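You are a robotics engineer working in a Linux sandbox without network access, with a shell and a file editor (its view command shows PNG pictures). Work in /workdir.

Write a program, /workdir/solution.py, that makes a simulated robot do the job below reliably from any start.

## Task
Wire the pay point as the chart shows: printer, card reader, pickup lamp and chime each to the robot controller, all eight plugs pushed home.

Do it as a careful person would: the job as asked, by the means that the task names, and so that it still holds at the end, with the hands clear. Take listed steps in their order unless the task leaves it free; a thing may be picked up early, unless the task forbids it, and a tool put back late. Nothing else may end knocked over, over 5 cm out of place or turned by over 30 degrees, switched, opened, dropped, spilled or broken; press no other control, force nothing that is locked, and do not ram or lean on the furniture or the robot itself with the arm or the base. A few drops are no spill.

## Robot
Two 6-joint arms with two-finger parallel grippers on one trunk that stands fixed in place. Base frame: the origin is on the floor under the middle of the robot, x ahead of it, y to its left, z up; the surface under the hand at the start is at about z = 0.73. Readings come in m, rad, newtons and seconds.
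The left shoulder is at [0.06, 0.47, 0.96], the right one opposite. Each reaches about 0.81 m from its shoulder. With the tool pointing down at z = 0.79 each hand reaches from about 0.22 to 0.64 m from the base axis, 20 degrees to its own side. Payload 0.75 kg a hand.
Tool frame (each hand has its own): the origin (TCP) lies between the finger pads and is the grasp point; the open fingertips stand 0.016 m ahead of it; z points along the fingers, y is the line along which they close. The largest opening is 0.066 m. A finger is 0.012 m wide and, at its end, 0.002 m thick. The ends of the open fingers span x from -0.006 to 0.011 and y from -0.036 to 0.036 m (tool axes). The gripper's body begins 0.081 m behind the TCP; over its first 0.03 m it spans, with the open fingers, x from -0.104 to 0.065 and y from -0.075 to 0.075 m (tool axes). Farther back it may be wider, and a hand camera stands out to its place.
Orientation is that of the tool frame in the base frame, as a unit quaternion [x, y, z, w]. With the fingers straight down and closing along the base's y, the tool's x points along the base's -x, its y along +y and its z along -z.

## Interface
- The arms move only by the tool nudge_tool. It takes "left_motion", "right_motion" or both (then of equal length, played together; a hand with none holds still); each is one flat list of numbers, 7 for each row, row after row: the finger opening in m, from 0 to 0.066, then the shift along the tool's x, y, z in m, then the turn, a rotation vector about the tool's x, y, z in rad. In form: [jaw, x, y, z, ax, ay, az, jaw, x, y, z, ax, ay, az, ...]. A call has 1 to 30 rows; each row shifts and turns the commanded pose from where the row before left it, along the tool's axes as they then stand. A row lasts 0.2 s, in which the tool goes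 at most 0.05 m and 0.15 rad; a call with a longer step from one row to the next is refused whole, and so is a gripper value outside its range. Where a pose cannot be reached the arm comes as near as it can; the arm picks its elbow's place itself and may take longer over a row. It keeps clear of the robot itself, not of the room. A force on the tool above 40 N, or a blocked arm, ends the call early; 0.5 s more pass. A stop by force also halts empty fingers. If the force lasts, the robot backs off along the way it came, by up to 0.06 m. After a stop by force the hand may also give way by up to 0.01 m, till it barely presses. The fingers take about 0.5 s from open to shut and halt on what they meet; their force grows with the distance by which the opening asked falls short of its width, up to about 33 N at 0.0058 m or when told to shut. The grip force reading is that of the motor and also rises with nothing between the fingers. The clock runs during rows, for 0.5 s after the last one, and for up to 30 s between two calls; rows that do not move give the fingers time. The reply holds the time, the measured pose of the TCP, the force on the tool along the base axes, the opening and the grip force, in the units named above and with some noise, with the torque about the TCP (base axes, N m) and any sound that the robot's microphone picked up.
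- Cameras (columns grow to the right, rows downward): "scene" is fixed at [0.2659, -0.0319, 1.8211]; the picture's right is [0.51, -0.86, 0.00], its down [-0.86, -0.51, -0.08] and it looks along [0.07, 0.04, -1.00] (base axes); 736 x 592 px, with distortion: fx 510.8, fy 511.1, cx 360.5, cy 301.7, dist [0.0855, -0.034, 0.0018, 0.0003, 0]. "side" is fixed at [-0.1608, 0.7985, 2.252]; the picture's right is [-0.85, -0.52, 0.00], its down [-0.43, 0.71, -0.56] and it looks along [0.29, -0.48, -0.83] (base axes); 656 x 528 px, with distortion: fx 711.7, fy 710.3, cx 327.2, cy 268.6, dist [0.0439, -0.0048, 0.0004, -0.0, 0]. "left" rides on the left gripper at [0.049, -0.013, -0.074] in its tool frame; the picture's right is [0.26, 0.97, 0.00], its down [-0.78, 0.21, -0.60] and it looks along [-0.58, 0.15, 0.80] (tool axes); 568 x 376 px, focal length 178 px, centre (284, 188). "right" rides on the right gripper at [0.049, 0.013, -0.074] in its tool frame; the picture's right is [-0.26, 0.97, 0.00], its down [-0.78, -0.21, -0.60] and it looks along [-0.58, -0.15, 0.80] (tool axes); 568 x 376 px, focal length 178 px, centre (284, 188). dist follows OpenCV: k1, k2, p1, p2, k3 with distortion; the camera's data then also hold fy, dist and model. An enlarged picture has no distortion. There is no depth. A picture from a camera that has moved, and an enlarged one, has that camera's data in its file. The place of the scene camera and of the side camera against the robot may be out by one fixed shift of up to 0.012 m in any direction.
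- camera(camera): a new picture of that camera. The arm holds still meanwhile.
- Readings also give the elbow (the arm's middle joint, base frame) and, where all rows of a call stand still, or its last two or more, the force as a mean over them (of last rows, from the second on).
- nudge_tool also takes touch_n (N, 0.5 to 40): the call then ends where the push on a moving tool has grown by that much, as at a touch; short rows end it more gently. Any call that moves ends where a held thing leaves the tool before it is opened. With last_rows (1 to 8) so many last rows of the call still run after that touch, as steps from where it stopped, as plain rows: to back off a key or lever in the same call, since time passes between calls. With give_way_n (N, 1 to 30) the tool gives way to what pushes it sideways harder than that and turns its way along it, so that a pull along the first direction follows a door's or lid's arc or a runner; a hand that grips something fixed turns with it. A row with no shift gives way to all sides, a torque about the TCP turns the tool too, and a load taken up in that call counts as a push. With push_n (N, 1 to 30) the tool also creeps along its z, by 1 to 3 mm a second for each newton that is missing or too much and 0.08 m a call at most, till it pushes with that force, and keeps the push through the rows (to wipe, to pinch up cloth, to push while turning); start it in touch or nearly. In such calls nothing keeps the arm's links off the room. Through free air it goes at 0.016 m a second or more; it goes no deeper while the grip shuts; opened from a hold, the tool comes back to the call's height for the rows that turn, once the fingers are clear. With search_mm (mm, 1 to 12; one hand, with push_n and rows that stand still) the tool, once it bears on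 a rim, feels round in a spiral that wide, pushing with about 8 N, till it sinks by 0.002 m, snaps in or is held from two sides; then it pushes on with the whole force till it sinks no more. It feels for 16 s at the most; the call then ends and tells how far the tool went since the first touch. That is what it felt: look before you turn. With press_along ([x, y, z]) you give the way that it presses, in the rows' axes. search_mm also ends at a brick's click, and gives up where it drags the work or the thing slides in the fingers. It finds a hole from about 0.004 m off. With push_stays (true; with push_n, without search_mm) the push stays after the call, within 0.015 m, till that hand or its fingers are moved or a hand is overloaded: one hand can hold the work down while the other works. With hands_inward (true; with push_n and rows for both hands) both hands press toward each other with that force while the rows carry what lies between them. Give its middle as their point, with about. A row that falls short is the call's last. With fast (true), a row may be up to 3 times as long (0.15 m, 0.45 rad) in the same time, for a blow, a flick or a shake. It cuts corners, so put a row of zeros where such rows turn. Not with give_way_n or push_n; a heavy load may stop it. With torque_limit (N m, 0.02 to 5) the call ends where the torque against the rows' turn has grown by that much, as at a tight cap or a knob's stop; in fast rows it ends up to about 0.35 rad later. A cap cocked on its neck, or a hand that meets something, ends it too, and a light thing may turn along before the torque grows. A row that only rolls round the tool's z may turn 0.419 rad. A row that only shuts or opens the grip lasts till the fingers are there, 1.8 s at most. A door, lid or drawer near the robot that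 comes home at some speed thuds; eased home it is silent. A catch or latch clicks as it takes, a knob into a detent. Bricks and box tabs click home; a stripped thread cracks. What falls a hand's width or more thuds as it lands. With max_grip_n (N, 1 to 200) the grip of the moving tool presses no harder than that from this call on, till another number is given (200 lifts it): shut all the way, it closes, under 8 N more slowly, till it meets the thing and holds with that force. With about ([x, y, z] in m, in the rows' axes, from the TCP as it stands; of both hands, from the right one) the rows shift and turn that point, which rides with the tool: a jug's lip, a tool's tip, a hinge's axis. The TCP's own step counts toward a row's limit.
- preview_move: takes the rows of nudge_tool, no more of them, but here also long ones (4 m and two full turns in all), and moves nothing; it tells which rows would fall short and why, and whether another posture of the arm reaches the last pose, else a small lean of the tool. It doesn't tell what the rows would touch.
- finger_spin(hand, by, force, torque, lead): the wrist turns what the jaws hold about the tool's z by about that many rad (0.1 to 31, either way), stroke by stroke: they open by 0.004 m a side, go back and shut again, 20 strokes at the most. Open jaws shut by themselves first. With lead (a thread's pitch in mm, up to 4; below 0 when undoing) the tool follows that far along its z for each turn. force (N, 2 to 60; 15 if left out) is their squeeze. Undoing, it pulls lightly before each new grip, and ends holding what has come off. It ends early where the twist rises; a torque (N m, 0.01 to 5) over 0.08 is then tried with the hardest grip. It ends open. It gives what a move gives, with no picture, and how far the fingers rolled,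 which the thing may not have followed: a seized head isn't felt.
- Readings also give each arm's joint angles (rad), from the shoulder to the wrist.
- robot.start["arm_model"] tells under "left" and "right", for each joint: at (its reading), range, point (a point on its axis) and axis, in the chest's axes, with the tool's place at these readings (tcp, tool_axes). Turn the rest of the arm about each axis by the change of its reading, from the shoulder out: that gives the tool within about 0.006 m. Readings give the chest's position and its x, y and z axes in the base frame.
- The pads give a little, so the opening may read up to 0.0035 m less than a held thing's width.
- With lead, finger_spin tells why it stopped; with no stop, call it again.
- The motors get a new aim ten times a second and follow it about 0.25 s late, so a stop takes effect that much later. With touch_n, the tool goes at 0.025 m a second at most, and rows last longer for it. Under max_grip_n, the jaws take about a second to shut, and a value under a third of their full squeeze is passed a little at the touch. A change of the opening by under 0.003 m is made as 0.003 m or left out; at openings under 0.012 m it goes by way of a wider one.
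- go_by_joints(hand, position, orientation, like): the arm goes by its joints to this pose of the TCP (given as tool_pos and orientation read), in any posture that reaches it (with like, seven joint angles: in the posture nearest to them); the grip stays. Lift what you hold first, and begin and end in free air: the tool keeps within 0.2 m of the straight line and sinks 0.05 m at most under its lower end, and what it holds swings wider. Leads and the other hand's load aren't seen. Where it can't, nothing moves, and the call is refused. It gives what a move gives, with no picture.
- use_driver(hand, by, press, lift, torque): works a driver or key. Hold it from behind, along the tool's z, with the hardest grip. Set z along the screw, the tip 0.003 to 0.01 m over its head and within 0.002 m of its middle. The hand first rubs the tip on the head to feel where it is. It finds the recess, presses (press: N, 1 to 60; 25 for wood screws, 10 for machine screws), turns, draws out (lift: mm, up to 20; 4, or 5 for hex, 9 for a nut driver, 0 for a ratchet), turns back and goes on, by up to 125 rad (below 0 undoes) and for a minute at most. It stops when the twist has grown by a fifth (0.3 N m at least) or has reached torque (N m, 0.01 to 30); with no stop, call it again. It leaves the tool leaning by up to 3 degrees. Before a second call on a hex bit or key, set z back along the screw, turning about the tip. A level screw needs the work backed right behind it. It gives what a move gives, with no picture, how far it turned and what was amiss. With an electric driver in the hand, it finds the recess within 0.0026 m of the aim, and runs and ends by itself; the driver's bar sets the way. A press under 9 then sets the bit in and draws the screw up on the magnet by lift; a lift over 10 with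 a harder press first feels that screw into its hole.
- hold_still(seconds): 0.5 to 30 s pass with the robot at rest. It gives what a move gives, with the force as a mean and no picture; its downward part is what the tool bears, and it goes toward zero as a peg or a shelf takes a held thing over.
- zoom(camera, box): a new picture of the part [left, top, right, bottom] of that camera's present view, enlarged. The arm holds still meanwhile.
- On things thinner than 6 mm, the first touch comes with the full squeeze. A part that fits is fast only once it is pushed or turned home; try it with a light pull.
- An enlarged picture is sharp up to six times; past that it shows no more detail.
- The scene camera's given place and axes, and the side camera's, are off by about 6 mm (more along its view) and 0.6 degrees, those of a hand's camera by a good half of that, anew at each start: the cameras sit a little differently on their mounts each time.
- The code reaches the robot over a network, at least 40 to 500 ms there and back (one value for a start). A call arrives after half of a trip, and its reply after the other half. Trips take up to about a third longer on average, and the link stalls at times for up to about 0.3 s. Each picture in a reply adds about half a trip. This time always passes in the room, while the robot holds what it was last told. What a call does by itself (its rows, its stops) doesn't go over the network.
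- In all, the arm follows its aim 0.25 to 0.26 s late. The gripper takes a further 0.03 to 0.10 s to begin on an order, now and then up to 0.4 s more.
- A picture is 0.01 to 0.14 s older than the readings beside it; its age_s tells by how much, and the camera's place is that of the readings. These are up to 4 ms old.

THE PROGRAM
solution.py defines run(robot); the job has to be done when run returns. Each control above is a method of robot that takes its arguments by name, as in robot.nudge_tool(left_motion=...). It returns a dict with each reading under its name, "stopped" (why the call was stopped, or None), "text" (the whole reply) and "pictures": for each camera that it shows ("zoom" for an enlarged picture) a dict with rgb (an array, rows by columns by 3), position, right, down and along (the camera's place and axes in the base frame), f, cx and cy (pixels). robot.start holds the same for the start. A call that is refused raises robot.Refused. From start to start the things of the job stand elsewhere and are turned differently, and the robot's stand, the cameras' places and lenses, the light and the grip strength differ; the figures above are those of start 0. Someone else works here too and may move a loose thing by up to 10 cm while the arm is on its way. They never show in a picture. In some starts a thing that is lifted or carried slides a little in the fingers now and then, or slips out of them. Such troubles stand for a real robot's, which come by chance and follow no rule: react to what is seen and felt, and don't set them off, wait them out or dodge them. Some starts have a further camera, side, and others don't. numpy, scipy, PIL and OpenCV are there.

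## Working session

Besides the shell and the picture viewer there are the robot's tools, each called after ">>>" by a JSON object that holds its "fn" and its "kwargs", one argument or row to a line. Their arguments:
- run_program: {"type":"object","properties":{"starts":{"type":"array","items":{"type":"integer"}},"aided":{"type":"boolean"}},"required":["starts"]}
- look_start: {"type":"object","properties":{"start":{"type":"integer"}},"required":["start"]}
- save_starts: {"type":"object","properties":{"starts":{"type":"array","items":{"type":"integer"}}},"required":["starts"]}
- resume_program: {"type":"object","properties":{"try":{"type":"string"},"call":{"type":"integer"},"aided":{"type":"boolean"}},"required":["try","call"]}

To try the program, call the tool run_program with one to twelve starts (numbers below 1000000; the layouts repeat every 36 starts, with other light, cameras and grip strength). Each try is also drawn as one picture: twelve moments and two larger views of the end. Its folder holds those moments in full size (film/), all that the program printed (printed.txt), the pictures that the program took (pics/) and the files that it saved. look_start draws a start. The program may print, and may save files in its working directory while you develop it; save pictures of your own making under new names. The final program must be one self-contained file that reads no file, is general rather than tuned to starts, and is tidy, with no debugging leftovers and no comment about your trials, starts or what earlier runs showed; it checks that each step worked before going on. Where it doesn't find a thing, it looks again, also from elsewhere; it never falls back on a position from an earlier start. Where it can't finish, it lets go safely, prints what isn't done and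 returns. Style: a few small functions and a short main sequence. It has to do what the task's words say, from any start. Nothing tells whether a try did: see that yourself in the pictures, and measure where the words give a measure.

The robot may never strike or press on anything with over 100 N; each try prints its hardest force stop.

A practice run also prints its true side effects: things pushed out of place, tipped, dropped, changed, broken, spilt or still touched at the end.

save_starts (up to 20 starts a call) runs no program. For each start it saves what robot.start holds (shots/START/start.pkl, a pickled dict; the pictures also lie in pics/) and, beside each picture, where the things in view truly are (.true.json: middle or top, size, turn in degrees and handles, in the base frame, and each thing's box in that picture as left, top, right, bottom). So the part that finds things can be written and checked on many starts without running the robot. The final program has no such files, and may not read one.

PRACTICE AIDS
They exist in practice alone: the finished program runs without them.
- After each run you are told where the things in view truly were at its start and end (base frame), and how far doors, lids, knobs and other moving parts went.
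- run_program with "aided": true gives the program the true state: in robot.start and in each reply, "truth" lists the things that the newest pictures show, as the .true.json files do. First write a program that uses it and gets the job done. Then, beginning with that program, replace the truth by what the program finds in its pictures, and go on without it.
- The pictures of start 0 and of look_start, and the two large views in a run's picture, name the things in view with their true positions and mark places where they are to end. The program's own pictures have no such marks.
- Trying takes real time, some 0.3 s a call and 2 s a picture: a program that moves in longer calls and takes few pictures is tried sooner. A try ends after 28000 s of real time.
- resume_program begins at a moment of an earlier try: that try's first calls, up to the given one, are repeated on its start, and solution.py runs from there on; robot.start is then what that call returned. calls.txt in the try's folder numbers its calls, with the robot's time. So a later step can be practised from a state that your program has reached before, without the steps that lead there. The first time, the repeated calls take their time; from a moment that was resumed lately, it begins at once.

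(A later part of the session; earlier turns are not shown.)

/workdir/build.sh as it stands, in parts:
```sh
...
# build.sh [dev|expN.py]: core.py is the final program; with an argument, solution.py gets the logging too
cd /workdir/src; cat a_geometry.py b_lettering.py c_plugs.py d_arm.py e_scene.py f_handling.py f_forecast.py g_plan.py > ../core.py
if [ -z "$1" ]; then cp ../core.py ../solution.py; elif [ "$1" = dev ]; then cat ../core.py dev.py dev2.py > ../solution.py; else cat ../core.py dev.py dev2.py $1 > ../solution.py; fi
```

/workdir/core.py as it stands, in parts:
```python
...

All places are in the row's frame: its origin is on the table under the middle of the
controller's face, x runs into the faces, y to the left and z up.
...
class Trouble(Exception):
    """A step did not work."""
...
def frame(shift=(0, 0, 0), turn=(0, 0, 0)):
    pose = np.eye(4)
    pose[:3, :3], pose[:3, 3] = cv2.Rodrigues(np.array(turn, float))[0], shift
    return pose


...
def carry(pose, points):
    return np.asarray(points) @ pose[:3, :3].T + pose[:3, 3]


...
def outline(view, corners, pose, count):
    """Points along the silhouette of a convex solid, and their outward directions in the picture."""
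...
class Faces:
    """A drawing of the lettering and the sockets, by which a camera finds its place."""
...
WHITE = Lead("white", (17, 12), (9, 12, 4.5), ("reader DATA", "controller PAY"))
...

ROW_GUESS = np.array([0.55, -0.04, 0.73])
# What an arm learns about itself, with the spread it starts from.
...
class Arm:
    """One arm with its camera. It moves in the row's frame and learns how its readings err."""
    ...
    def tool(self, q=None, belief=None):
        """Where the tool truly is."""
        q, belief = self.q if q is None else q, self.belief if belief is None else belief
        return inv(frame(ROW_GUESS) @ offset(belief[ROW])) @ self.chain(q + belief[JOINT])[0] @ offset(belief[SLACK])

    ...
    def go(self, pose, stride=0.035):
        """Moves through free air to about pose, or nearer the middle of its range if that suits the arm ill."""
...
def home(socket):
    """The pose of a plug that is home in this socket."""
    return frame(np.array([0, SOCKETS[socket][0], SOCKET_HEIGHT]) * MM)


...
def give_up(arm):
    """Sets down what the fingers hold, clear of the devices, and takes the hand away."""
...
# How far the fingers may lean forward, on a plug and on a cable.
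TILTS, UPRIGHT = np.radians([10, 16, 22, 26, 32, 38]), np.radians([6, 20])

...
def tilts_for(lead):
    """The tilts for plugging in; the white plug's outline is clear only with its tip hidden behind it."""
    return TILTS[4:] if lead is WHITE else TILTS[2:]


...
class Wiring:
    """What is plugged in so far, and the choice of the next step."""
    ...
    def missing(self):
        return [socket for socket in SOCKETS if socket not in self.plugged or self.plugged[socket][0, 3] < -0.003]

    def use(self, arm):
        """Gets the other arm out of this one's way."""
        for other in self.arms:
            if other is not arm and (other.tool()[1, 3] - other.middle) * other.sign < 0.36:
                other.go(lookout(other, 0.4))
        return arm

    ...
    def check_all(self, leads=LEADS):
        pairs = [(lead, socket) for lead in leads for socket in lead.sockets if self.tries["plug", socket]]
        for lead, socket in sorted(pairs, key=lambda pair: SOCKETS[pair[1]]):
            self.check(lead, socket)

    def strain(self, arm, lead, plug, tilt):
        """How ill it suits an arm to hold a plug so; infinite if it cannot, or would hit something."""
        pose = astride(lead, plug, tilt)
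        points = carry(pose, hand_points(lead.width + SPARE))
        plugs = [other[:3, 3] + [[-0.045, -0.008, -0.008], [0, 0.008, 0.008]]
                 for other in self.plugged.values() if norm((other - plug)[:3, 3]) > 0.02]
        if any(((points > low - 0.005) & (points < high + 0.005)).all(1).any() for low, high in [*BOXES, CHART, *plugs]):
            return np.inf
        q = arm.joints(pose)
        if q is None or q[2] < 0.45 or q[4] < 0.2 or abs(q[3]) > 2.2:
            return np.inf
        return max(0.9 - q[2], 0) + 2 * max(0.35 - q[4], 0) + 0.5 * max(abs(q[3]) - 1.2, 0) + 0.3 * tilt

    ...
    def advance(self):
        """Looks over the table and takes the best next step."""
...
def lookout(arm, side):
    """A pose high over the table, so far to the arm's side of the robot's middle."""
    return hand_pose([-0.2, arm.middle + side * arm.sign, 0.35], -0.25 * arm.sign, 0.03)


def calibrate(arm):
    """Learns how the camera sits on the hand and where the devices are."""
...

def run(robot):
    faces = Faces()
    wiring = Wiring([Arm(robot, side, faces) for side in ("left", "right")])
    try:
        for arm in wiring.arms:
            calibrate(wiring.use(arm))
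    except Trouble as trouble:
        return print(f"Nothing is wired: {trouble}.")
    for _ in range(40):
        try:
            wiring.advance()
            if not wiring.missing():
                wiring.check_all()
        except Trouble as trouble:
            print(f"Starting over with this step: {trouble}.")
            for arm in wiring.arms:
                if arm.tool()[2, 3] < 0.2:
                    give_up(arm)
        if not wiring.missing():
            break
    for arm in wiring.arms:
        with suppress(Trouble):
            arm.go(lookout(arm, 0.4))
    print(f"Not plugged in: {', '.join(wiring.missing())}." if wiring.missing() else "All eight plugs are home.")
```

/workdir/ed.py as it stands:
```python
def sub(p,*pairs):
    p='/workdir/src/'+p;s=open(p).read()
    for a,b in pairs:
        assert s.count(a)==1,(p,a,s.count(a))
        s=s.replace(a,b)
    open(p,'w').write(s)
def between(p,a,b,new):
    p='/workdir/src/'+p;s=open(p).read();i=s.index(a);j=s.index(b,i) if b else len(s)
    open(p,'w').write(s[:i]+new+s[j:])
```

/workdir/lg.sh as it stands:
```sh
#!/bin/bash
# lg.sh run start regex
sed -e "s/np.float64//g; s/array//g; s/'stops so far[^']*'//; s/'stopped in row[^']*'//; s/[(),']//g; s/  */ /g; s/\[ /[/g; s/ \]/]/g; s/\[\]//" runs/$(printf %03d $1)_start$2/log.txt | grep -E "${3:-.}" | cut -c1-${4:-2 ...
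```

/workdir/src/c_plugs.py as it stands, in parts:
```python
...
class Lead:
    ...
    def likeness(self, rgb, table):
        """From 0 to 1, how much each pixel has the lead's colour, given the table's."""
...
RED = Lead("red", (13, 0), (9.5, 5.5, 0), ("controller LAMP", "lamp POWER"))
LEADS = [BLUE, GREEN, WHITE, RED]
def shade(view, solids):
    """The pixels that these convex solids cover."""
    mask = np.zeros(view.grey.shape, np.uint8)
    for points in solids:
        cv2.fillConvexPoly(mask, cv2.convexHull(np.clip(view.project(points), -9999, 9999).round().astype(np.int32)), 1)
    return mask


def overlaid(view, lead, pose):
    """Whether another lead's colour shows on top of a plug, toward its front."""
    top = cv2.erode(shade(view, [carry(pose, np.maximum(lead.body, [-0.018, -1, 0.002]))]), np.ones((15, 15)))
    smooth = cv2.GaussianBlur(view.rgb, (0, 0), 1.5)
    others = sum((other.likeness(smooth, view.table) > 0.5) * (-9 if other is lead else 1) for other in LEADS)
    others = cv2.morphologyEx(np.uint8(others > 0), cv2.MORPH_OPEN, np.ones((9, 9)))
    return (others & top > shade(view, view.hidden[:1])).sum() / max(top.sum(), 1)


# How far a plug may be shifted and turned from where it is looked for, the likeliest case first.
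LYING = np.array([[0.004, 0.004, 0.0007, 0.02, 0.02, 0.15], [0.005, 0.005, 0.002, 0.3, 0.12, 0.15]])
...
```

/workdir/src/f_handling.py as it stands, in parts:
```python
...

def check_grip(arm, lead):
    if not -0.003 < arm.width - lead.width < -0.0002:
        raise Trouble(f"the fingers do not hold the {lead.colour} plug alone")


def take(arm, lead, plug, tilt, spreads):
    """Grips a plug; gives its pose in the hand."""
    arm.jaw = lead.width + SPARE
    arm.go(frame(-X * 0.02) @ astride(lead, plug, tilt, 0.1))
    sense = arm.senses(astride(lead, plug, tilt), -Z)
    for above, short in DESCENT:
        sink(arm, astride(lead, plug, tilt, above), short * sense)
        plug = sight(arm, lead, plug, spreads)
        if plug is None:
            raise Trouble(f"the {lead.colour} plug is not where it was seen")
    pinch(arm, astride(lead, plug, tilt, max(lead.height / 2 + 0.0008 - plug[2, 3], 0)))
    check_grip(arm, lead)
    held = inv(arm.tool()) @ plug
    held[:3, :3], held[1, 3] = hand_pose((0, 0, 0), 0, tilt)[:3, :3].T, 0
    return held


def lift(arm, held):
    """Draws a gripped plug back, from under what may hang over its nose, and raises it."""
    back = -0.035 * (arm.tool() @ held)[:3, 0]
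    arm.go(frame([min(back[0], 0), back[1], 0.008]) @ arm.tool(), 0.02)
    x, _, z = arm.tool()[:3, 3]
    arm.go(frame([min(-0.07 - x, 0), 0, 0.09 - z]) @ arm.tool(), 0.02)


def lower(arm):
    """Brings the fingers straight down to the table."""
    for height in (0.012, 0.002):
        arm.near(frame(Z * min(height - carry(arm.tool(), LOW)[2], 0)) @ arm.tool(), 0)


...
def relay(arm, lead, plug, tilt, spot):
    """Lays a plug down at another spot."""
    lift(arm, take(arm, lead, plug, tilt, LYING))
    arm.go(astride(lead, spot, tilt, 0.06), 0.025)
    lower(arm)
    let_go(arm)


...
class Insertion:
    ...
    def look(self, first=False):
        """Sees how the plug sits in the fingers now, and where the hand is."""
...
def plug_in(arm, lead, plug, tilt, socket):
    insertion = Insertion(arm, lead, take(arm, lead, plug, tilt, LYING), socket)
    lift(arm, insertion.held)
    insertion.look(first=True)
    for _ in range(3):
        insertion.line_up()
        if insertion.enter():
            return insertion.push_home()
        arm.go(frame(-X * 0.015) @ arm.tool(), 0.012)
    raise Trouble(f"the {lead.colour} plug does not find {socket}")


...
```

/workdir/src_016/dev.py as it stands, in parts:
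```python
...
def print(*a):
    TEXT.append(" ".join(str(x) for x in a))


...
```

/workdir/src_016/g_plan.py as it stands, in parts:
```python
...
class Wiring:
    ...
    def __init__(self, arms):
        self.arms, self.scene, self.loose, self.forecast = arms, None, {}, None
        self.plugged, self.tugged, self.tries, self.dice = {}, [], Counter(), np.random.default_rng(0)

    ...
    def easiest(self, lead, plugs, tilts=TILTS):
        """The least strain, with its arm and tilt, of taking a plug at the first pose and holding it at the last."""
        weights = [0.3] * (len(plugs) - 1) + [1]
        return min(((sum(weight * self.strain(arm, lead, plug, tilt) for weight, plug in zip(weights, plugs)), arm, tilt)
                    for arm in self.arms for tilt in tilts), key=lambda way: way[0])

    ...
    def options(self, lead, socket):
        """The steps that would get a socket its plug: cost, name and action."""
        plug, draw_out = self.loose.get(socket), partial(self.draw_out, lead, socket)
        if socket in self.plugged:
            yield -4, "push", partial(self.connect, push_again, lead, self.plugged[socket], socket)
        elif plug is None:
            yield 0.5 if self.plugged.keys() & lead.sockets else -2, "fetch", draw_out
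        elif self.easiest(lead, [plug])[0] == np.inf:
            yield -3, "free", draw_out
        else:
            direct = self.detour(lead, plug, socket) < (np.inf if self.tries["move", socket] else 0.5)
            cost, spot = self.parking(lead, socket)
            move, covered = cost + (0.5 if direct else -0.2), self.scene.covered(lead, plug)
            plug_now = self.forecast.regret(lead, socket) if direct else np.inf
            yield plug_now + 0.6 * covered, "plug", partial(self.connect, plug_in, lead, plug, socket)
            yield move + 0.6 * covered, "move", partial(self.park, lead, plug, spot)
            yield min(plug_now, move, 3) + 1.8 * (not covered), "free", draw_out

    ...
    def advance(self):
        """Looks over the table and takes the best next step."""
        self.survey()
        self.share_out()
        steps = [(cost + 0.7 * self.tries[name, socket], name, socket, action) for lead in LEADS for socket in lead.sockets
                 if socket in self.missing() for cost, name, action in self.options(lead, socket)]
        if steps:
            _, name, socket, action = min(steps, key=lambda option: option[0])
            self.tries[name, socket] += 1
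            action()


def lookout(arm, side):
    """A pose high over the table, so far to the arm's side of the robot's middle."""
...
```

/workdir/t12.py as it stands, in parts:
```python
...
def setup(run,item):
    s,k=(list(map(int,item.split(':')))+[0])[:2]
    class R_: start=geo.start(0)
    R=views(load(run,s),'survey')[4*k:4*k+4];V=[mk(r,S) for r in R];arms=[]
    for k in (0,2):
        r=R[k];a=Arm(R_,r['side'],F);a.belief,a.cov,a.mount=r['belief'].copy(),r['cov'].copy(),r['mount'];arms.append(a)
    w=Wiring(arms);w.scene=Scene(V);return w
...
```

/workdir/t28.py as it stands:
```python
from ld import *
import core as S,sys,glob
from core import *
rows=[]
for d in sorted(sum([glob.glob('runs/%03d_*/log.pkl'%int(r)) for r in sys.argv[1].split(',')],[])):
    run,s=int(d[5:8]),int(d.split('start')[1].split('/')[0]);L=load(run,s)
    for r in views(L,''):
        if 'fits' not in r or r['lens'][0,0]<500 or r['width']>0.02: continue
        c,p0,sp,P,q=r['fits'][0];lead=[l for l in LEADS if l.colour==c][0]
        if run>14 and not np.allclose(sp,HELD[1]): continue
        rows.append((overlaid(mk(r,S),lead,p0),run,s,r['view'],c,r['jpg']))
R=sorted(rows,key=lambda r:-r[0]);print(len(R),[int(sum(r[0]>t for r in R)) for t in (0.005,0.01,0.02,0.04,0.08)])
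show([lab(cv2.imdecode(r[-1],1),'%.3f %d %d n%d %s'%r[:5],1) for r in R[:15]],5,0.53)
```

View /workdir/v/a.png

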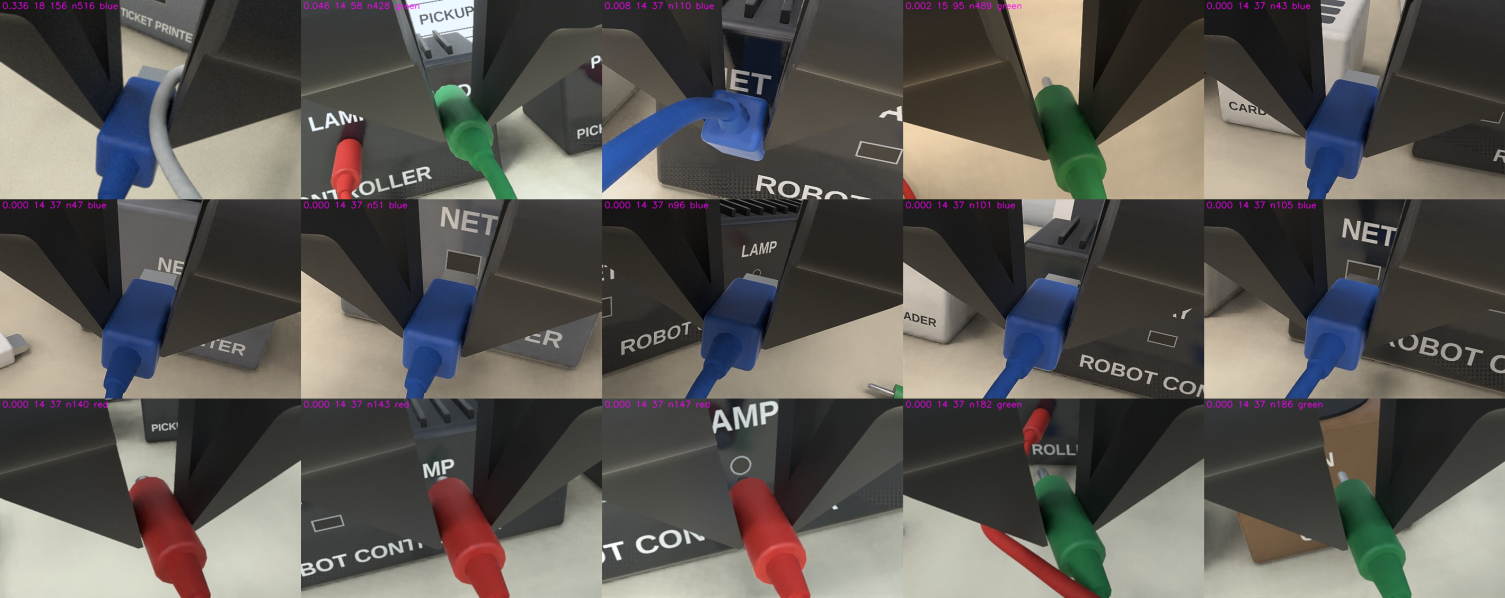

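```bash
cd /workdir && ./lg.sh 18 159 '=====|looked|fit|Starting|lined|entered|STOP' 170 | sed -n '/n163/,/n197/p;/n570/,/n602/p' | grep -v '^ fit .* 0.9' ; ./lg.sh 18 162 '=====|pinched|Starting|fit' 170 | grep -B4 Starting; ./lg.sh 18 156 '=====|looked|Starting|lined|entered|STOP|lean' 170 | sed -n '/n756/,$p'
```

```text
===== plug_in n163 t381 left white -176 299 17 reader DATA tilt 32 q [0.6 0.61 1.78 -0.89 0.4 1.36]
 fit 177 white 0.86 [1. 0.3 -1. -0.8 -2.1 -1.4]
 looked n177 tip [-200.49 101.05 34.17] rot [-2. -4. 313.] F [0.5 -1.3 -1.8] w 15.9 slip [1. -1. -2.1]
 fit 180 white 0.48 [-0. 0. 0.5 0. 0.7 -0.2]
 fit 180 white 0.86 [-0.7 -0.3 1.7 2.4 -218.1 -3.6]
Starting over with this step: the white plug has slid in the fingers.
===== plug_in n197 t460 left blue -63 56 17 printer NET tilt 22 q [0.27 0.53 1.88 -0.31 0.39 0.53]
===== plug_in n570 t1258 left white -85 189 -1 reader DATA tilt 32 q [0.6 0.61 1.78 -0.89 0.41 1.36]
 fit 584 white 0.69 [0.4 -0. -1. -3.3 99.3 0.3]
 fit 584 white 0.67 [1.7 0.3 -1.5 -12.4 83. 2.1]
 looked n584 tip [-112.41 -0.28 33.08] rot [4. 109. -72.] F [1.2 -1.7 -2.4] w 15.9 slip [0.4 -1. 99.3]
 fit 587 white 0.41 [-0.5 -0.2 1.1 -0.7 -23.7 -3.9]
 fit 587 white 0.45 [6.9 -0.7 8.1 1.5 150.3 4.]
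 fit 587 white 0.56 [8.5 -0.4 7.6 11.4 167.8 13.4]
Starting over with this step: the white plug has slid in the fingers.
===== relay n602 t1318 left white -83 194 3 -165 101 0 tilt 10
===== relay n418 t890 left white -146 96 -21 -165 26 0 tilt 10
 fit 422 white 1.00 [-1.4 0.9 0.9 -11. 5.1 4.8]
 fit 425 white 1.00 [-0.1 0.1 0.2 0.9 0.8 0.5]
 pinched n428 miss [-0.33 1.88 0.16] w 17.9 grip 32.9
Starting over with this step: the fingers do not hold the white plug alone.
===== plug_in n756 t1636 left white -158 314 27 reader DATA tilt 32 q [0.87 0.97 1.03 -0.52 0.83 1.2]
 looked n771 tip [-183.51 113.68 33.09] rot [6. -4. 487.] F [1.8 -2. -1.4] w 15.7 slip [0.5 0.6 0.6]
 looked n775 tip [-56.68 -2.14 39.34] rot [5. -5. -11.] F [-2.3 3.1 0.8] w 15.7 slip [0.2 0.7 -5.2]
 looked n779 tip [-15.84 -2.53 2.51] rot [-6. 4. -5.] F [-2.9 2.7 0.2] w 15.7 slip [0.3 0.7 4.2]
 lined n781 tip [-3.04 -0.09 0.23] rot [1. 1. 4.] F [-3. 3.9 0.3] w 15.7 slip [0.3 0.7 4.2]
 entered False n782 tip [-0.32 -2.91 -0.9] rot [0. 7. 2.] F [-5.7 3.6 0.7] w 15.7 slip [0.3 0.7 4.2]
 looked n787 tip [-54.91 -1.41 40.2] rot [-2. -9. -4.] F [3. -3.4 -1.3] w 15.7 slip [-0.1 0.8 -1.6]
 looked n791 tip [-15.77 -4.17 3.] rot [-6. 15. -10.] F [-2.6 3.4 0.4] w 15.7 slip [0.2 0.7 11.6]
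 lined n794 tip [-1.65 -1.08 0.54] rot [-1. -4. 4.] F [-2.1 2.6 1.4] w 15.7 slip [0.2 0.7 11.6]
 STOP 796 stopped in row 3 left hand: it sank and bears again or is held from two sides; the commanded pose is now th
 looked n797 tip [4.02 -0.57 0.72] rot [20. 34. -10.] F [-1.7 1.9 -1.4] w 15.7 slip [-0.2 1. -12.2]
 entered True n797 tip [4.02 -0.57 0.72] rot [20. 34. -10.] F [-1.7 1.9 -1.4] w 15.7 slip [-0.2 1. -12.2]
 lean 4 n798 tip [4.27 -0.62 0.48] rot [10. 0. -2.] F [-5. -1.6 6.1] w 15.7 slip [-0.2 1. -12.2]
 lean 7 n799 tip [4.47 -0.44 0.56] rot [4. -4. 1.] F [-8.7 2.4 3.4] w 15.7 slip [-0.2 1. -12.2]
 lean 10 n800 tip [4.46 -0.19 0.63] rot [3. -3. 0.] F [-10.4 2.2 -1.6] w 15.7 slip [-0.2 1. -12.2]
 lean 13 n801 tip [5.03 0.13 0.26] rot [-0. -3. -4.] F [-12.3 0. -0.2] w 15.7 slip [-0.2 1. -12.2]
 lean 16 n802 tip [5.22 0.34 0.28] rot [-3. 2. -7.] F [-17.7 -0.2 -2.5] w 15.7 slip [-0.2 1. -12.2]
 lean 19 n803 tip [7.99 0.88 0.37] rot [-9. 5. 5.] F [-14. -0.7 -4.] w 15.7 slip [-0.2 1. -12.2]
 lean 0 n804 tip [8.19 0.03 0.43] rot [1. 3. 7.] F [-4.2 2. 3.1] w 15.7 slip [-0.2 1. -12.2]
===== plug_in n820 t1755 right white -174 41 -20 controller PAY tilt 32 q [0.77 0.8 1.39 -0.67 0.66 1.32]
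 looked n836 tip [-199.76 20.93 35.05] rot [-10. -13. -378.] F [1.2 2.6 -2.2] w 15.7 slip [-0.3 0.5 -6.1]
 looked n840 tip [-55.99 0.85 39.72] rot [6. -15. 4.] F [-2.2 -2.1 1.] w 15.7 slip [-0.6 0.8 -19.7]
 looked n844 tip [-14.53 4.48 3.06] rot [4. -1. 9.] F [-2.5 -1.9 -0.5] w 15.7 slip [-0.7 0.7 -14.4]
 lined n847 tip [-1.32 0.05 0.08] rot [1. -0. -4.] F [-1.8 -1.8 0.4] w 15.7 slip [-0.7 0.7 -14.4]
 entered False n848 tip [-0.8 1.69 -2.58] rot [-2. 4. 9.] F [-4.1 -2.6 0.7] w 15.7 slip [-0.7 0.7 -14.4]
 looked n853 tip [-54.93 -0.67 41.17] rot [3. -8. -1.] F [2.4 2.5 -0.9] w 15.7 slip [-0.8 0.9 -19.2]
 looked n857 tip [-15.17 3.94 2.4] rot [8. 0. 7.] F [-2.9 -3.2 1.] w 15.7 slip [-0.9 0.8 -12.3]
 lined n860 tip [-0.69 -1.05 -0.51] rot [-7. 0. 2.] F [-2.8 -2.2 1.2] w 15.7 slip [-0.9 0.8 -12.3]
 STOP 862 stopped in row 3 right hand: it sank and bears again or is held from two sides; the commanded pose is now t
 entered True n862 tip [6.91 0.38 0.32] rot [-5. 24. 26.] F [-1.1 -0.3 0.5] w 15.7 slip [-0.9 0.8 -12.3]
 lean 0 n863 tip [6.8 0.14 0.6] rot [2. -1. -4.] F [2.2 1.1 -3.4] w 15.7 slip [-0.9 0.8 -12.3]
```

```bash
cd /workdir && python - <<'E'
from ed import *
between('c_plugs.py','def overlaid','# How far a plug may be shifted','''def overlaid(view, lead, pose):
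    """The share of a plug's top, toward its front, that shows the colour of another lead."""
    top = cv2.erode(shade(view, [carry(pose, np.maximum(lead.body, [-0.018, -1, 0.002]))]), np.ones((15, 15)))
    smooth = cv2.GaussianBlur(view.rgb, (0, 0), 1.5)
    colours = {other: other.likeness(smooth, view.table) > 0.5 for other in LEADS}
    foreign = cv2.morphologyEx(np.uint8(~colours.pop(lead) & (sum(colours.values()) > 0)), cv2.MORPH_OPEN, np.ones((9, 9)))
    return (foreign * top > shade(view, view.hidden[:1])).sum() / max(top.sum(), 1)


''')
between('f_handling.py','def lift(','def lower(','''def lift(arm, lead, held):
    """Draws a gripped plug back, from under what may hang over its nose, and raises it."""
    back = -0.035 * (arm.tool() @ held)[:3, 0]
    arm.go(frame([min(back[0], 0), back[1], 0.008]) @ arm.tool(), 0.02)
    x, _, z = arm.tool()[:3, 3]
    arm.go(frame([min(-0.07 - x, 0), 0, 0.09 - z]) @ arm.tool(), 0.02)
    view = look_at_held(arm, lead, held)
    if overlaid(view, lead, arm.tool(view.q) @ held) > 0.1:
        raise Trouble(f"another cable is caught in the fingers with the {lead.colour} plug")


''')
sub('f_handling.py',
('''def take(arm''','''def look_at_held(arm, lead, held):
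    check_grip(arm, lead)
    return arm.look(carry(arm.tool() @ held, [-0.004, 0, 0.002]), 3.6)


def take(arm'''),
('''    lift(arm, take(arm, lead, plug, tilt, LYING))''','''    lift(arm, lead, take(arm, lead, plug, tilt, LYING))'''),
('''    lift(arm, insertion.held)''','''    lift(arm, lead, insertion.held)'''),
('''        check_grip(arm, lead)
        view = arm.look(carry(arm.tool() @ self.held, [-0.004, 0, 0.002]), 3.6)
''','''        view = look_at_held(arm, lead, self.held)
'''))
sub('g_plan.py',
('''        self.plugged, self.tugged, self.tries, self.dice = {}, [], Counter(), np.random.default_rng(0)''',
'''        self.plugged, self.tugged, self.tries, self.setbacks = {}, [], Counter(), Counter()
        self.dice = np.random.default_rng(0)'''),
('''            move, covered = cost + (0.5 if direct else -0.2), self.scene.covered(lead, plug)
''','''            move = cost + (0.5 if direct else -0.2)
            covered = self.scene.covered(lead, plug) or self.setbacks[socket] > 1
'''),
('''            self.tries[name, socket] += 1
            action()
''','''            self.tries[name, socket] += 1
            self.setbacks[socket] += 1
            action()
            self.setbacks[socket] = 0
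'''))
E
./build.sh dev; python t28.py 18; cat > t29.py <<'E'
from t12 import *
w=setup(18,'157')
for hd in (-60,-30,0,30,60):
    print('heading',hd)
    for x in (0.03,-0.05,-0.15,-0.25,-0.3,-0.35):
        print('%5d'%(x*1000),''.join('#' if c==np.inf else '%d'%min(c*3,9) for y in np.arange(0.66,-0.67,-0.03) for c in [w.easiest(RED,[frame([x,y+w.arms[0].middle,0.0065],Z*np.radians(hd))])[0]]))
E
python t29.py
```

```text
68 [1, 1, 1, 1, 1]
heading -60
   30 00000000000############################000000
  -50 0000000000000000000000000000000##000000000000
 -150 000000000000000000000000000000000000000000000
 -250 00000000011110000000000000000000000000001112#
 -300 00000000112####000000000000000000000000112###
 -350 00000#0011######000000000000000000000#011####
heading -30
   30 00000000000############################000000
  -50 000000000000000000000000000000000000000000000
 -150 000000000000000000000000000000000000000000000
 -250 0000011######1000000000000000000000011#######
 -300 0000111#######000000000000000000000011#######
 -350 0000011#######100000000000000000000101#######
heading 0
   30 000000000#############################0000000
  -50 000000000000000000000000000000000100000000000
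 -150 000000000000000000000000000000000000000000000
 -250 001########10000000000000000000001########110
 -300 0112######2100000000000000000000112######2110
 -350 0011#####111000000000000000000000111#####1100
heading 30
   30 00000000#############################00000000
  -50 00000000000000000000000000001##10000000000000
 -150 000000000000000000000000000000000000000000000
 -250 #######110000000000000000000000#######1110000
 -300 #######110000000000000000000002#######1110000
 -350 #######111000000000000000000001#######1100000
heading 60
   30 0000000##############################00000000
  -50 00000000000000000000000000000#000000000000000
 -150 000000000000000000000000000000000000000000000
 -250 0211000000000000000000000000000#2111000000000
 -300 ###21100000000000000000000000######1110000000
 -350 ####110#00000000000000000000#######1100#00000
```

```bash
cd /workdir && sed -i 's/frame(\[x,y+w.arms\[0\].middle,0.0065\],Z\*np.radians(hd))\])/frame([x,y+w.arms[0].middle,0.0065],Z*np.radians(hd))],np.radians([0,10,22]))/; s/for x in (0.03,-0.05,-0.15,-0.25,-0.3,-0.35)/for x in (-0.2,-0.225,-0.25,-0.3)/' t29.py && python t29.py; grep -h SURVEY runs/01[5-8]_*/log.txt | grep -o -E '\(-?[0-9]+ -?[0-9]+ -?[0-9]+\)' | tr -d '()' | sort -n | uniq | head -12
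```

```text
heading -60
 -200 000000000000000000000000000000000000000000000
 -225 000000000000000000000000000000000000000000000
 -250 000000000000000000000000000000000000000000000
 -300 0000000#0000000000000000000000000000000##0000
heading -30
 -200 000000000000000000000000000000000000000000000
 -225 000000000000000000000000000000000000000000000
 -250 000000000000000000000000000000000000000000000
 -300 00000###0000000000000000000000000000#####0000
heading 0
 -200 000000000000000000000000000000000000000000000
 -225 000000000000000000000000000000000000000000000
 -250 000000000000000000000000000000000000000000000
 -300 00000###000000000000000000000000000######0000
heading 30
 -200 000000000000000000000000000000000000000000000
 -225 000000000000000000000000000000000000000000000
 -250 000000000000000000000000000000000000000000000
 -300 00000###000000000000000000000000000######0000
heading 60
 -200 000000000000000000000000000000000000000000000
 -225 000000000000000000000000000000000000000000000
 -250 000000000000000000000000000000000000000000000
 -300 00000000000000000000000000000000000###0000000
-241 -94 62
-239 204 -36
-236 -78 62
-236 -79 62
-232 -51 -80
-230 -271 -57
-228 -272 -36
-227 -272 -36
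-223 -289 -70
-221 -287 -30
-221 -288 -30
-220 -288 -30
```

```bash
cd /workdir && python - <<'E'
from ed import *
sub('g_plan.py',
('''TILTS, UPRIGHT = np.radians([10, 16, 22, 26, 32, 38]), np.radians([6, 20])''','''TILTS, UPRIGHT = np.radians([0, 10, 16, 22, 26, 32, 38]), np.radians([6, 20])
MOST_STEPS = 40'''),
('''    return TILTS[4:] if lead is WHITE else TILTS[2:]''','''    return TILTS[TILTS > np.radians(30 if lead is WHITE else 20)]'''),
('''0.5 * max(abs(q[3]) - 1.2, 0) + 0.3 * tilt''','''0.5 * max(abs(q[3]) - 1.2, 0) + (0.3 * tilt if tilt else 1)'''),
('''            self.setbacks[socket] = 0
''','''            self.setbacks[socket] = 0

    def finished(self):
        """Whether all plugs are home, on a second look at each."""
        if not self.missing():
            self.check_all()
        return not self.missing()
'''))
between('g_plan.py','def run(robot):',None,'''def wire(wiring):
    """Takes step after step; after one that goes wrong, it lets go safely and looks afresh."""
    for _ in range(MOST_STEPS):
        try:
            wiring.advance()
            if wiring.finished():
                return
        except (Trouble, ValueError) as trouble:
            print(f"Starting over with this step: {trouble}.")
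            for arm in wiring.arms:
                if arm.tool()[2, 3] < 0.2:
                    give_up(arm)


def run(robot):
    faces = Faces()
    wiring = Wiring([Arm(robot, side, faces) for side in ("left", "right")])
    try:
        for arm in wiring.arms:
            calibrate(wiring.use(arm))
    except Trouble as trouble:
        print(f"Nothing is wired: {trouble}.")
        return
    wire(wiring)
    for arm in wiring.arms:
        with suppress(Trouble):
            arm.go(lookout(arm, 0.4))
    print(f"Not plugged in: {', '.join(wiring.missing())}." if wiring.missing() else "All eight plugs are home.")
''')
sub('d_arm.py',('''ROW_GUESS = np''','''# Where the cameras first look for the row, in the base frame; its true place is found from the lettering.
ROW_GUESS = np'''))
sub('a_geometry.py',('''All places are in the row's frame''','''The hand cameras find their own place from the devices' lettering, and the plugs by colour and outline.
Step by step, the plug that is least in the way of the other leads is drawn clear, laid down nearer
its socket, or pushed home and inspected.

All places are in the row's frame'''))
E
./build.sh dev; python t12.py 18 156,157,159 | cut -c1-200; python -m pyflakes core.py 2>&1 | head; awk 'length>135' core.py | wc -l; awk '{print length}' core.py | sort -n | tail -3
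```

```text
156 25.6s | bR gL wR(0.2) wL bL(2.4) rL(0.3) rR(0.7) gR(0.4) | move PAY -1.66; move NETp -1.62; plug NET 0.00; plug SOUND 0.00;      relay left (-37 283 5) (-200 116 0) 10
157 13.3s b>g | bR(3.4) gL wR(0.2) wL bL(0.5) rL(0.2) gR(0.4) rR(1.9) | move NETp -2.38; move LAMP -1.25; move IN -0.99; move PAY -0.59;      relay left (-79 102 10) (-165 233 0) 10
159 13.8s g>b | gL bL(1.2) wL bR wR(2.4) rL(0.2) gR(0.4) rR(2.0) | move PAY -1.64; move IN -1.55; move NETp -0.29; plug SOUND 0.00;      relay left (-128 142 17) (-200 56 0) 10
python3.13: No module named pyflakes
3
137
139
139
```

>>> {"fn": "run_program", "kwargs": {
  "starts": [169,170,173,175,177,178,179,144]
}}

```text
start 169: the program ran to its end; ended at 1434 s after 672 calls; force stops 0; side effects: none; picture: runs/019_start169/film.png
truly, at the start (base frame, m): blue lead middle [0.318, 0.074, 0.734]; blue plug middle [0.416, -0.026, 0.737], turned -101.0 degrees; blue plug middle [0.444, 0.132, 0.737], turned -99.0 degrees; white lead middle [0.296, 0.205, 0.733]; white plug middle [0.434, 0.183, 0.737], turned -66.0 degrees; white plug middle [0.358, 0.328, 0.736], turned -62.0 degrees; red lead middle [0.265, -0.303, 0.733]; red plug middle [0.403, -0.29, 0.737], turned -122.0 degrees; red plug middle [0.32, -0.432, 0.736], turned -121.0 degrees; green lead middle [0.326, -0.179, 0.734]; green plug middle [0.431, -0.085, 0.736], turned -84.0 degrees; green plug middle [0.449, -0.249, 0.736], turned -84.0 degrees
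truly, at the end (base frame, m): blue lead middle [0.426, 0.139, 0.748]; blue plug middle [0.526, 0.028, 0.772], turned -90.0 degrees; blue plug middle [0.526, 0.272, 0.772], turned -90.0 degrees; white lead middle [0.427, 0.092, 0.75]; white plug middle [0.524, -0.025, 0.772], turned -88.0 degrees; white plug middle [0.524, 0.14, 0.772], turned -90.0 degrees; red lead middle [0.422, -0.183, 0.752]; red plug middle [0.524, -0.077, 0.772], turned -87.0 degrees; red plug middle [0.524, -0.24, 0.772], turned -90.0 degrees; green lead middle [0.424, -0.236, 0.75]; green plug middle [0.527, -0.128, 0.772], turned -90.0 degrees; green plug middle [0.527, -0.365, 0.772], turned -90.0 degrees
All eight plugs are home. 15 steps 2 troubles

start 170: the program ran to its end; ended at 1091 s after 531 calls; force stops 0; side effects: none; picture: runs/019_start170/film.png
truly, at the start (base frame, m): blue lead middle [0.355, 0.21, 0.733]; blue plug middle [0.454, 0.11, 0.737], turned -100.0 degrees; blue plug middle [0.481, 0.272, 0.737], turned -100.0 degrees; white lead middle [0.346, 0.404, 0.733]; white plug middle [0.46, 0.325, 0.736], turned -88.0 degrees; white plug middle [0.455, 0.489, 0.736], turned -88.0 degrees; red lead middle [0.365, -0.187, 0.734]; red plug middle [0.471, -0.096, 0.736], turned -81.0 degrees; red plug middle [0.481, -0.235, 0.736], turned -75.0 degrees; green lead middle [0.406, -0.124, 0.733]; green plug middle [0.512, -0.031, 0.736], turned -84.0 degrees; green plug middle [0.527, -0.194, 0.736], turned -85.0 degrees
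truly, at the end (base frame, m): blue lead middle [0.425, 0.249, 0.748]; blue plug middle [0.526, 0.128, 0.772], turned -90.0 degrees; blue plug middle [0.527, 0.372, 0.772], turned -90.0 degrees; white lead middle [0.415, 0.159, 0.749]; white plug middle [0.524, 0.076, 0.771], turned -90.0 degrees; white plug middle [0.524, 0.24, 0.772], turned -90.0 degrees; red lead middle [0.416, -0.066, 0.748]; red plug middle [0.524, 0.024, 0.772], turned -90.0 degrees; red plug middle [0.525, -0.14, 0.772], turned -90.0 degrees; green lead middle [0.422, -0.146, 0.752]; green plug middle [0.527, -0.028, 0.772], turned -89.0 degrees; green plug middle [0.527, -0.265, 0.772], turned -90.0 degrees
All eight plugs are home. 10 steps 0 troubles

start 173: the program ran to its end; ended at 1807 s after 732 calls; force stops 0; side effects: none; picture: runs/019_start173/film.png
truly, at the start (base frame, m): blue lead middle [0.31, 0.016, 0.733]; blue plug middle [0.379, -0.107, 0.737], turned -115.0 degrees; blue plug middle [0.447, 0.043, 0.737], turned -115.0 degrees; white lead middle [0.37, 0.306, 0.733]; white plug middle [0.464, 0.205, 0.736], turned -101.0 degrees; white plug middle [0.495, 0.366, 0.736], turned -101.0 degrees; red lead middle [0.296, -0.345, 0.733]; red plug middle [0.423, -0.288, 0.736], turned -102.0 degrees; red plug middle [0.388, -0.448, 0.736], turned -102.0 degrees; green lead middle [0.384, -0.167, 0.733]; green plug middle [0.456, -0.099, 0.736], turned -69.0 degrees; green plug middle [0.514, -0.252, 0.736], turned -68.0 degrees
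truly, at the end (base frame, m): blue lead middle [0.423, 0.149, 0.751]; blue plug middle [0.525, 0.029, 0.773], turned -93.0 degrees; blue plug middle [0.526, 0.272, 0.772], turned -90.0 degrees; white lead middle [0.416, 0.056, 0.749]; white plug middle [0.524, -0.025, 0.773], turned -86.0 degrees; white plug middle [0.524, 0.14, 0.772], turned -90.0 degrees; red lead middle [0.426, -0.168, 0.749]; red plug middle [0.524, -0.076, 0.771], turned -91.0 degrees; red plug middle [0.525, -0.24, 0.773], turned -90.0 degrees; green lead middle [0.436, -0.218, 0.751]; green plug middle [0.527, -0.128, 0.772], turned -89.0 degrees; green plug middle [0.527, -0.365, 0.772], turned -90.0 degrees
All eight plugs are home. 18 steps 0 troubles

start 175: the program ran to its end; ended at 1048 s after 531 calls; force stops 0; side effects: none; picture: runs/019_start175/film.png
truly, at the start (base frame, m): blue lead middle [0.347, 0.087, 0.733]; blue plug middle [0.395, -0.039, 0.737], turned -119.0 degrees; blue plug middle [0.491, 0.095, 0.737], turned -122.0 degrees; white lead middle [0.324, 0.284, 0.733]; white plug middle [0.431, 0.21, 0.736], turned -87.0 degrees; white plug middle [0.44, 0.348, 0.736], turned -94.0 degrees; red lead middle [0.303, -0.32, 0.734]; red plug middle [0.366, -0.196, 0.736], turned -64.0 degrees; red plug middle [0.44, -0.344, 0.736], turned -64.0 degrees; green lead middle [0.321, -0.161, 0.733]; green plug middle [0.439, -0.085, 0.736], turned -93.0 degrees; green plug middle [0.43, -0.249, 0.736], turned -93.0 degrees; wiring chart middle [0.763, -0.018, 0.863], turned -89.0 degrees
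truly, at the end (base frame, m): blue lead middle [0.424, 0.149, 0.748]; blue plug middle [0.526, 0.029, 0.772], turned -91.0 degrees; blue plug middle [0.526, 0.272, 0.772], turned -90.0 degrees; white lead middle [0.416, 0.059, 0.749]; white plug middle [0.524, -0.024, 0.772], turned -90.0 degrees; white plug middle [0.524, 0.14, 0.772], turned -90.0 degrees; red lead middle [0.415, -0.157, 0.748]; red plug middle [0.524, -0.076, 0.771], turned -89.0 degrees; red plug middle [0.524, -0.24, 0.771], turned -90.0 degrees; green lead middle [0.424, -0.246, 0.749]; green plug middle [0.527, -0.128, 0.772], turned -89.0 degrees; green plug middle [0.527, -0.365, 0.772], turned -90.0 degrees
All eight plugs are home. 11 steps 0 troubles

start 177: the program ran to its end; ended at 1650 s after 740 calls; force stops 0; side effects: none; picture: runs/019_start177/film.png
truly, at the start (base frame, m): blue lead middle [0.321, 0.01, 0.733]; blue plug middle [0.455, -0.034, 0.737], turned -72.0 degrees; blue plug middle [0.405, 0.122, 0.737], turned -72.0 degrees; white lead middle [0.358, 0.404, 0.733]; white plug middle [0.454, 0.304, 0.736], turned -100.0 degrees; white plug middle [0.482, 0.466, 0.736], turned -100.0 degrees; red lead middle [0.395, -0.371, 0.733]; red plug middle [0.436, -0.239, 0.736], turned -53.0 degrees; red plug middle [0.534, -0.37, 0.736], turned -53.0 degrees; green lead middle [0.364, -0.09, 0.733]; green plug middle [0.444, 0.027, 0.736], turned -70.0 degrees; green plug middle [0.5, -0.127, 0.736], turned -70.0 degrees; wiring chart middle [0.753, 0.039, 0.863], turned -93.0 degrees
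truly, at the end (base frame, m): blue lead middle [0.422, 0.251, 0.752]; blue plug middle [0.526, 0.129, 0.773], turned -93.0 degrees; blue plug middle [0.526, 0.372, 0.772], turned -89.0 degrees; white lead middle [0.416, 0.161, 0.75]; white plug middle [0.524, 0.077, 0.773], turned -93.0 degrees; white plug middle [0.524, 0.24, 0.772], turned -90.0 degrees; red lead middle [0.416, -0.057, 0.748]; red plug middle [0.524, 0.025, 0.773], turned -92.0 degrees; red plug middle [0.525, -0.14, 0.772], turned -90.0 degrees; green lead middle [0.424, -0.145, 0.749]; green plug middle [0.527, -0.028, 0.772], turned -90.0 degrees; green plug middle [0.527, -0.265, 0.772], turned -90.0 degrees
All eight plugs are home. 15 steps 2 troubles

start 178: the program ran to its end; ended at 1384 s after 595 calls; force stops 0; side effects: none; picture: runs/019_start178/film.png
truly, at the start (base frame, m): blue lead middle [0.367, -0.052, 0.733]; blue plug middle [0.492, -0.106, 0.737], turned -75.0 degrees; blue plug middle [0.461, 0.055, 0.737], turned -79.0 degrees; white lead middle [0.356, 0.231, 0.733]; white plug middle [0.478, 0.165, 0.736], turned -82.0 degrees; white plug middle [0.456, 0.327, 0.736], turned -82.0 degrees; red lead middle [0.27, -0.273, 0.734]; red plug middle [0.407, -0.256, 0.737], turned -117.0 degrees; red plug middle [0.33, -0.397, 0.736], turned -118.0 degrees; green lead middle [0.354, -0.132, 0.733]; green plug middle [0.444, -0.014, 0.736], turned -67.0 degrees; green plug middle [0.474, -0.162, 0.736], turned -64.0 degrees
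truly, at the end (base frame, m): blue lead middle [0.425, 0.097, 0.748]; blue plug middle [0.526, -0.023, 0.772], turned -87.0 degrees; blue plug middle [0.526, 0.221, 0.772], turned -88.0 degrees; white lead middle [0.416, 0.009, 0.75]; white plug middle [0.524, -0.075, 0.773], turned -89.0 degrees; white plug middle [0.524, 0.091, 0.772], turned -91.0 degrees; red lead middle [0.415, -0.207, 0.748]; red plug middle [0.525, -0.126, 0.771], turned -90.0 degrees; red plug middle [0.524, -0.29, 0.772], turned -90.0 degrees; green lead middle [0.423, -0.297, 0.749]; green plug middle [0.526, -0.178, 0.772], turned -89.0 degrees; green plug middle [0.527, -0.415, 0.772], turned -90.0 degrees
All eight plugs are home. 13 steps 0 troubles

start 179: the program ran to its end; ended at 1264 s after 602 calls; force stops 0; side effects: none; picture: runs/019_start179/film.png
truly, at the start (base frame, m): blue lead middle [0.302, 0.165, 0.733]; blue plug middle [0.408, 0.073, 0.737], turned -95.0 degrees; blue plug middle [0.422, 0.237, 0.737], turned -95.0 degrees; white lead middle [0.342, 0.348, 0.733]; white plug middle [0.467, 0.289, 0.736], turned -79.0 degrees; white plug middle [0.436, 0.45, 0.736], turned -79.0 degrees; red lead middle [0.273, -0.077, 0.734]; red plug middle [0.412, -0.083, 0.736], turned -128.0 degrees; red plug middle [0.311, -0.211, 0.736], turned -128.0 degrees; green lead middle [0.339, -0.042, 0.733]; green plug middle [0.469, 0.012, 0.736], turned -103.0 degrees; green plug middle [0.431, -0.148, 0.736], turned -103.0 degrees; wiring chart middle [0.747, 0.082, 0.863], turned -90.0 degrees
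truly, at the end (base frame, m): blue lead middle [0.425, 0.25, 0.748]; blue plug middle [0.526, 0.129, 0.772], turned -91.0 degrees; blue plug middle [0.526, 0.372, 0.772], turned -90.0 degrees; white lead middle [0.415, 0.162, 0.751]; white plug middle [0.524, 0.077, 0.773], turned -93.0 degrees; white plug middle [0.524, 0.241, 0.772], turned -93.0 degrees; red lead middle [0.416, -0.055, 0.748]; red plug middle [0.524, 0.025, 0.773], turned -93.0 degrees; red plug middle [0.525, -0.14, 0.772], turned -90.0 degrees; green lead middle [0.424, -0.145, 0.748]; green plug middle [0.527, -0.028, 0.772], turned -90.0 degrees; green plug middle [0.527, -0.265, 0.772], turned -90.0 degrees
All eight plugs are home. 12 steps 0 troubles

start 144: the program ran to its end; ended at 1225 s after 582 calls; force stops 0; side effects: none; picture: runs/019_start144/film.png
truly, at the start (base frame, m): blue lead middle [0.364, 0.039, 0.733]; blue plug middle [0.494, -0.013, 0.737], turned -76.0 degrees; blue plug middle [0.454, 0.146, 0.737], turned -76.0 degrees; white lead middle [0.367, 0.383, 0.733]; white plug middle [0.406, 0.251, 0.736], turned -127.0 degrees; white plug middle [0.505, 0.381, 0.736], turned -127.0 degrees; red lead middle [0.303, -0.393, 0.733]; red plug middle [0.378, -0.276, 0.736], turned -69.0 degrees; red plug middle [0.437, -0.428, 0.736], turned -69.0 degrees; green lead middle [0.384, -0.224, 0.733]; green plug middle [0.485, -0.126, 0.736], turned -82.0 degrees; green plug middle [0.509, -0.288, 0.736], turned -82.0 degrees
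truly, at the end (base frame, m): blue lead middle [0.424, 0.151, 0.748]; blue plug middle [0.526, 0.029, 0.772], turned -93.0 degrees; blue plug middle [0.526, 0.272, 0.772], turned -90.0 degrees; white lead middle [0.416, 0.06, 0.75]; white plug middle [0.524, -0.024, 0.772], turned -90.0 degrees; white plug middle [0.524, 0.141, 0.772], turned -91.0 degrees; red lead middle [0.415, -0.161, 0.75]; red plug middle [0.524, -0.077, 0.773], turned -87.0 degrees; red plug middle [0.525, -0.24, 0.772], turned -90.0 degrees; green lead middle [0.424, -0.246, 0.748]; green plug middle [0.527, -0.128, 0.772], turned -90.0 degrees; green plug middle [0.527, -0.365, 0.772], turned -90.0 degrees
All eight plugs are home. 12 steps 0 troubles
```

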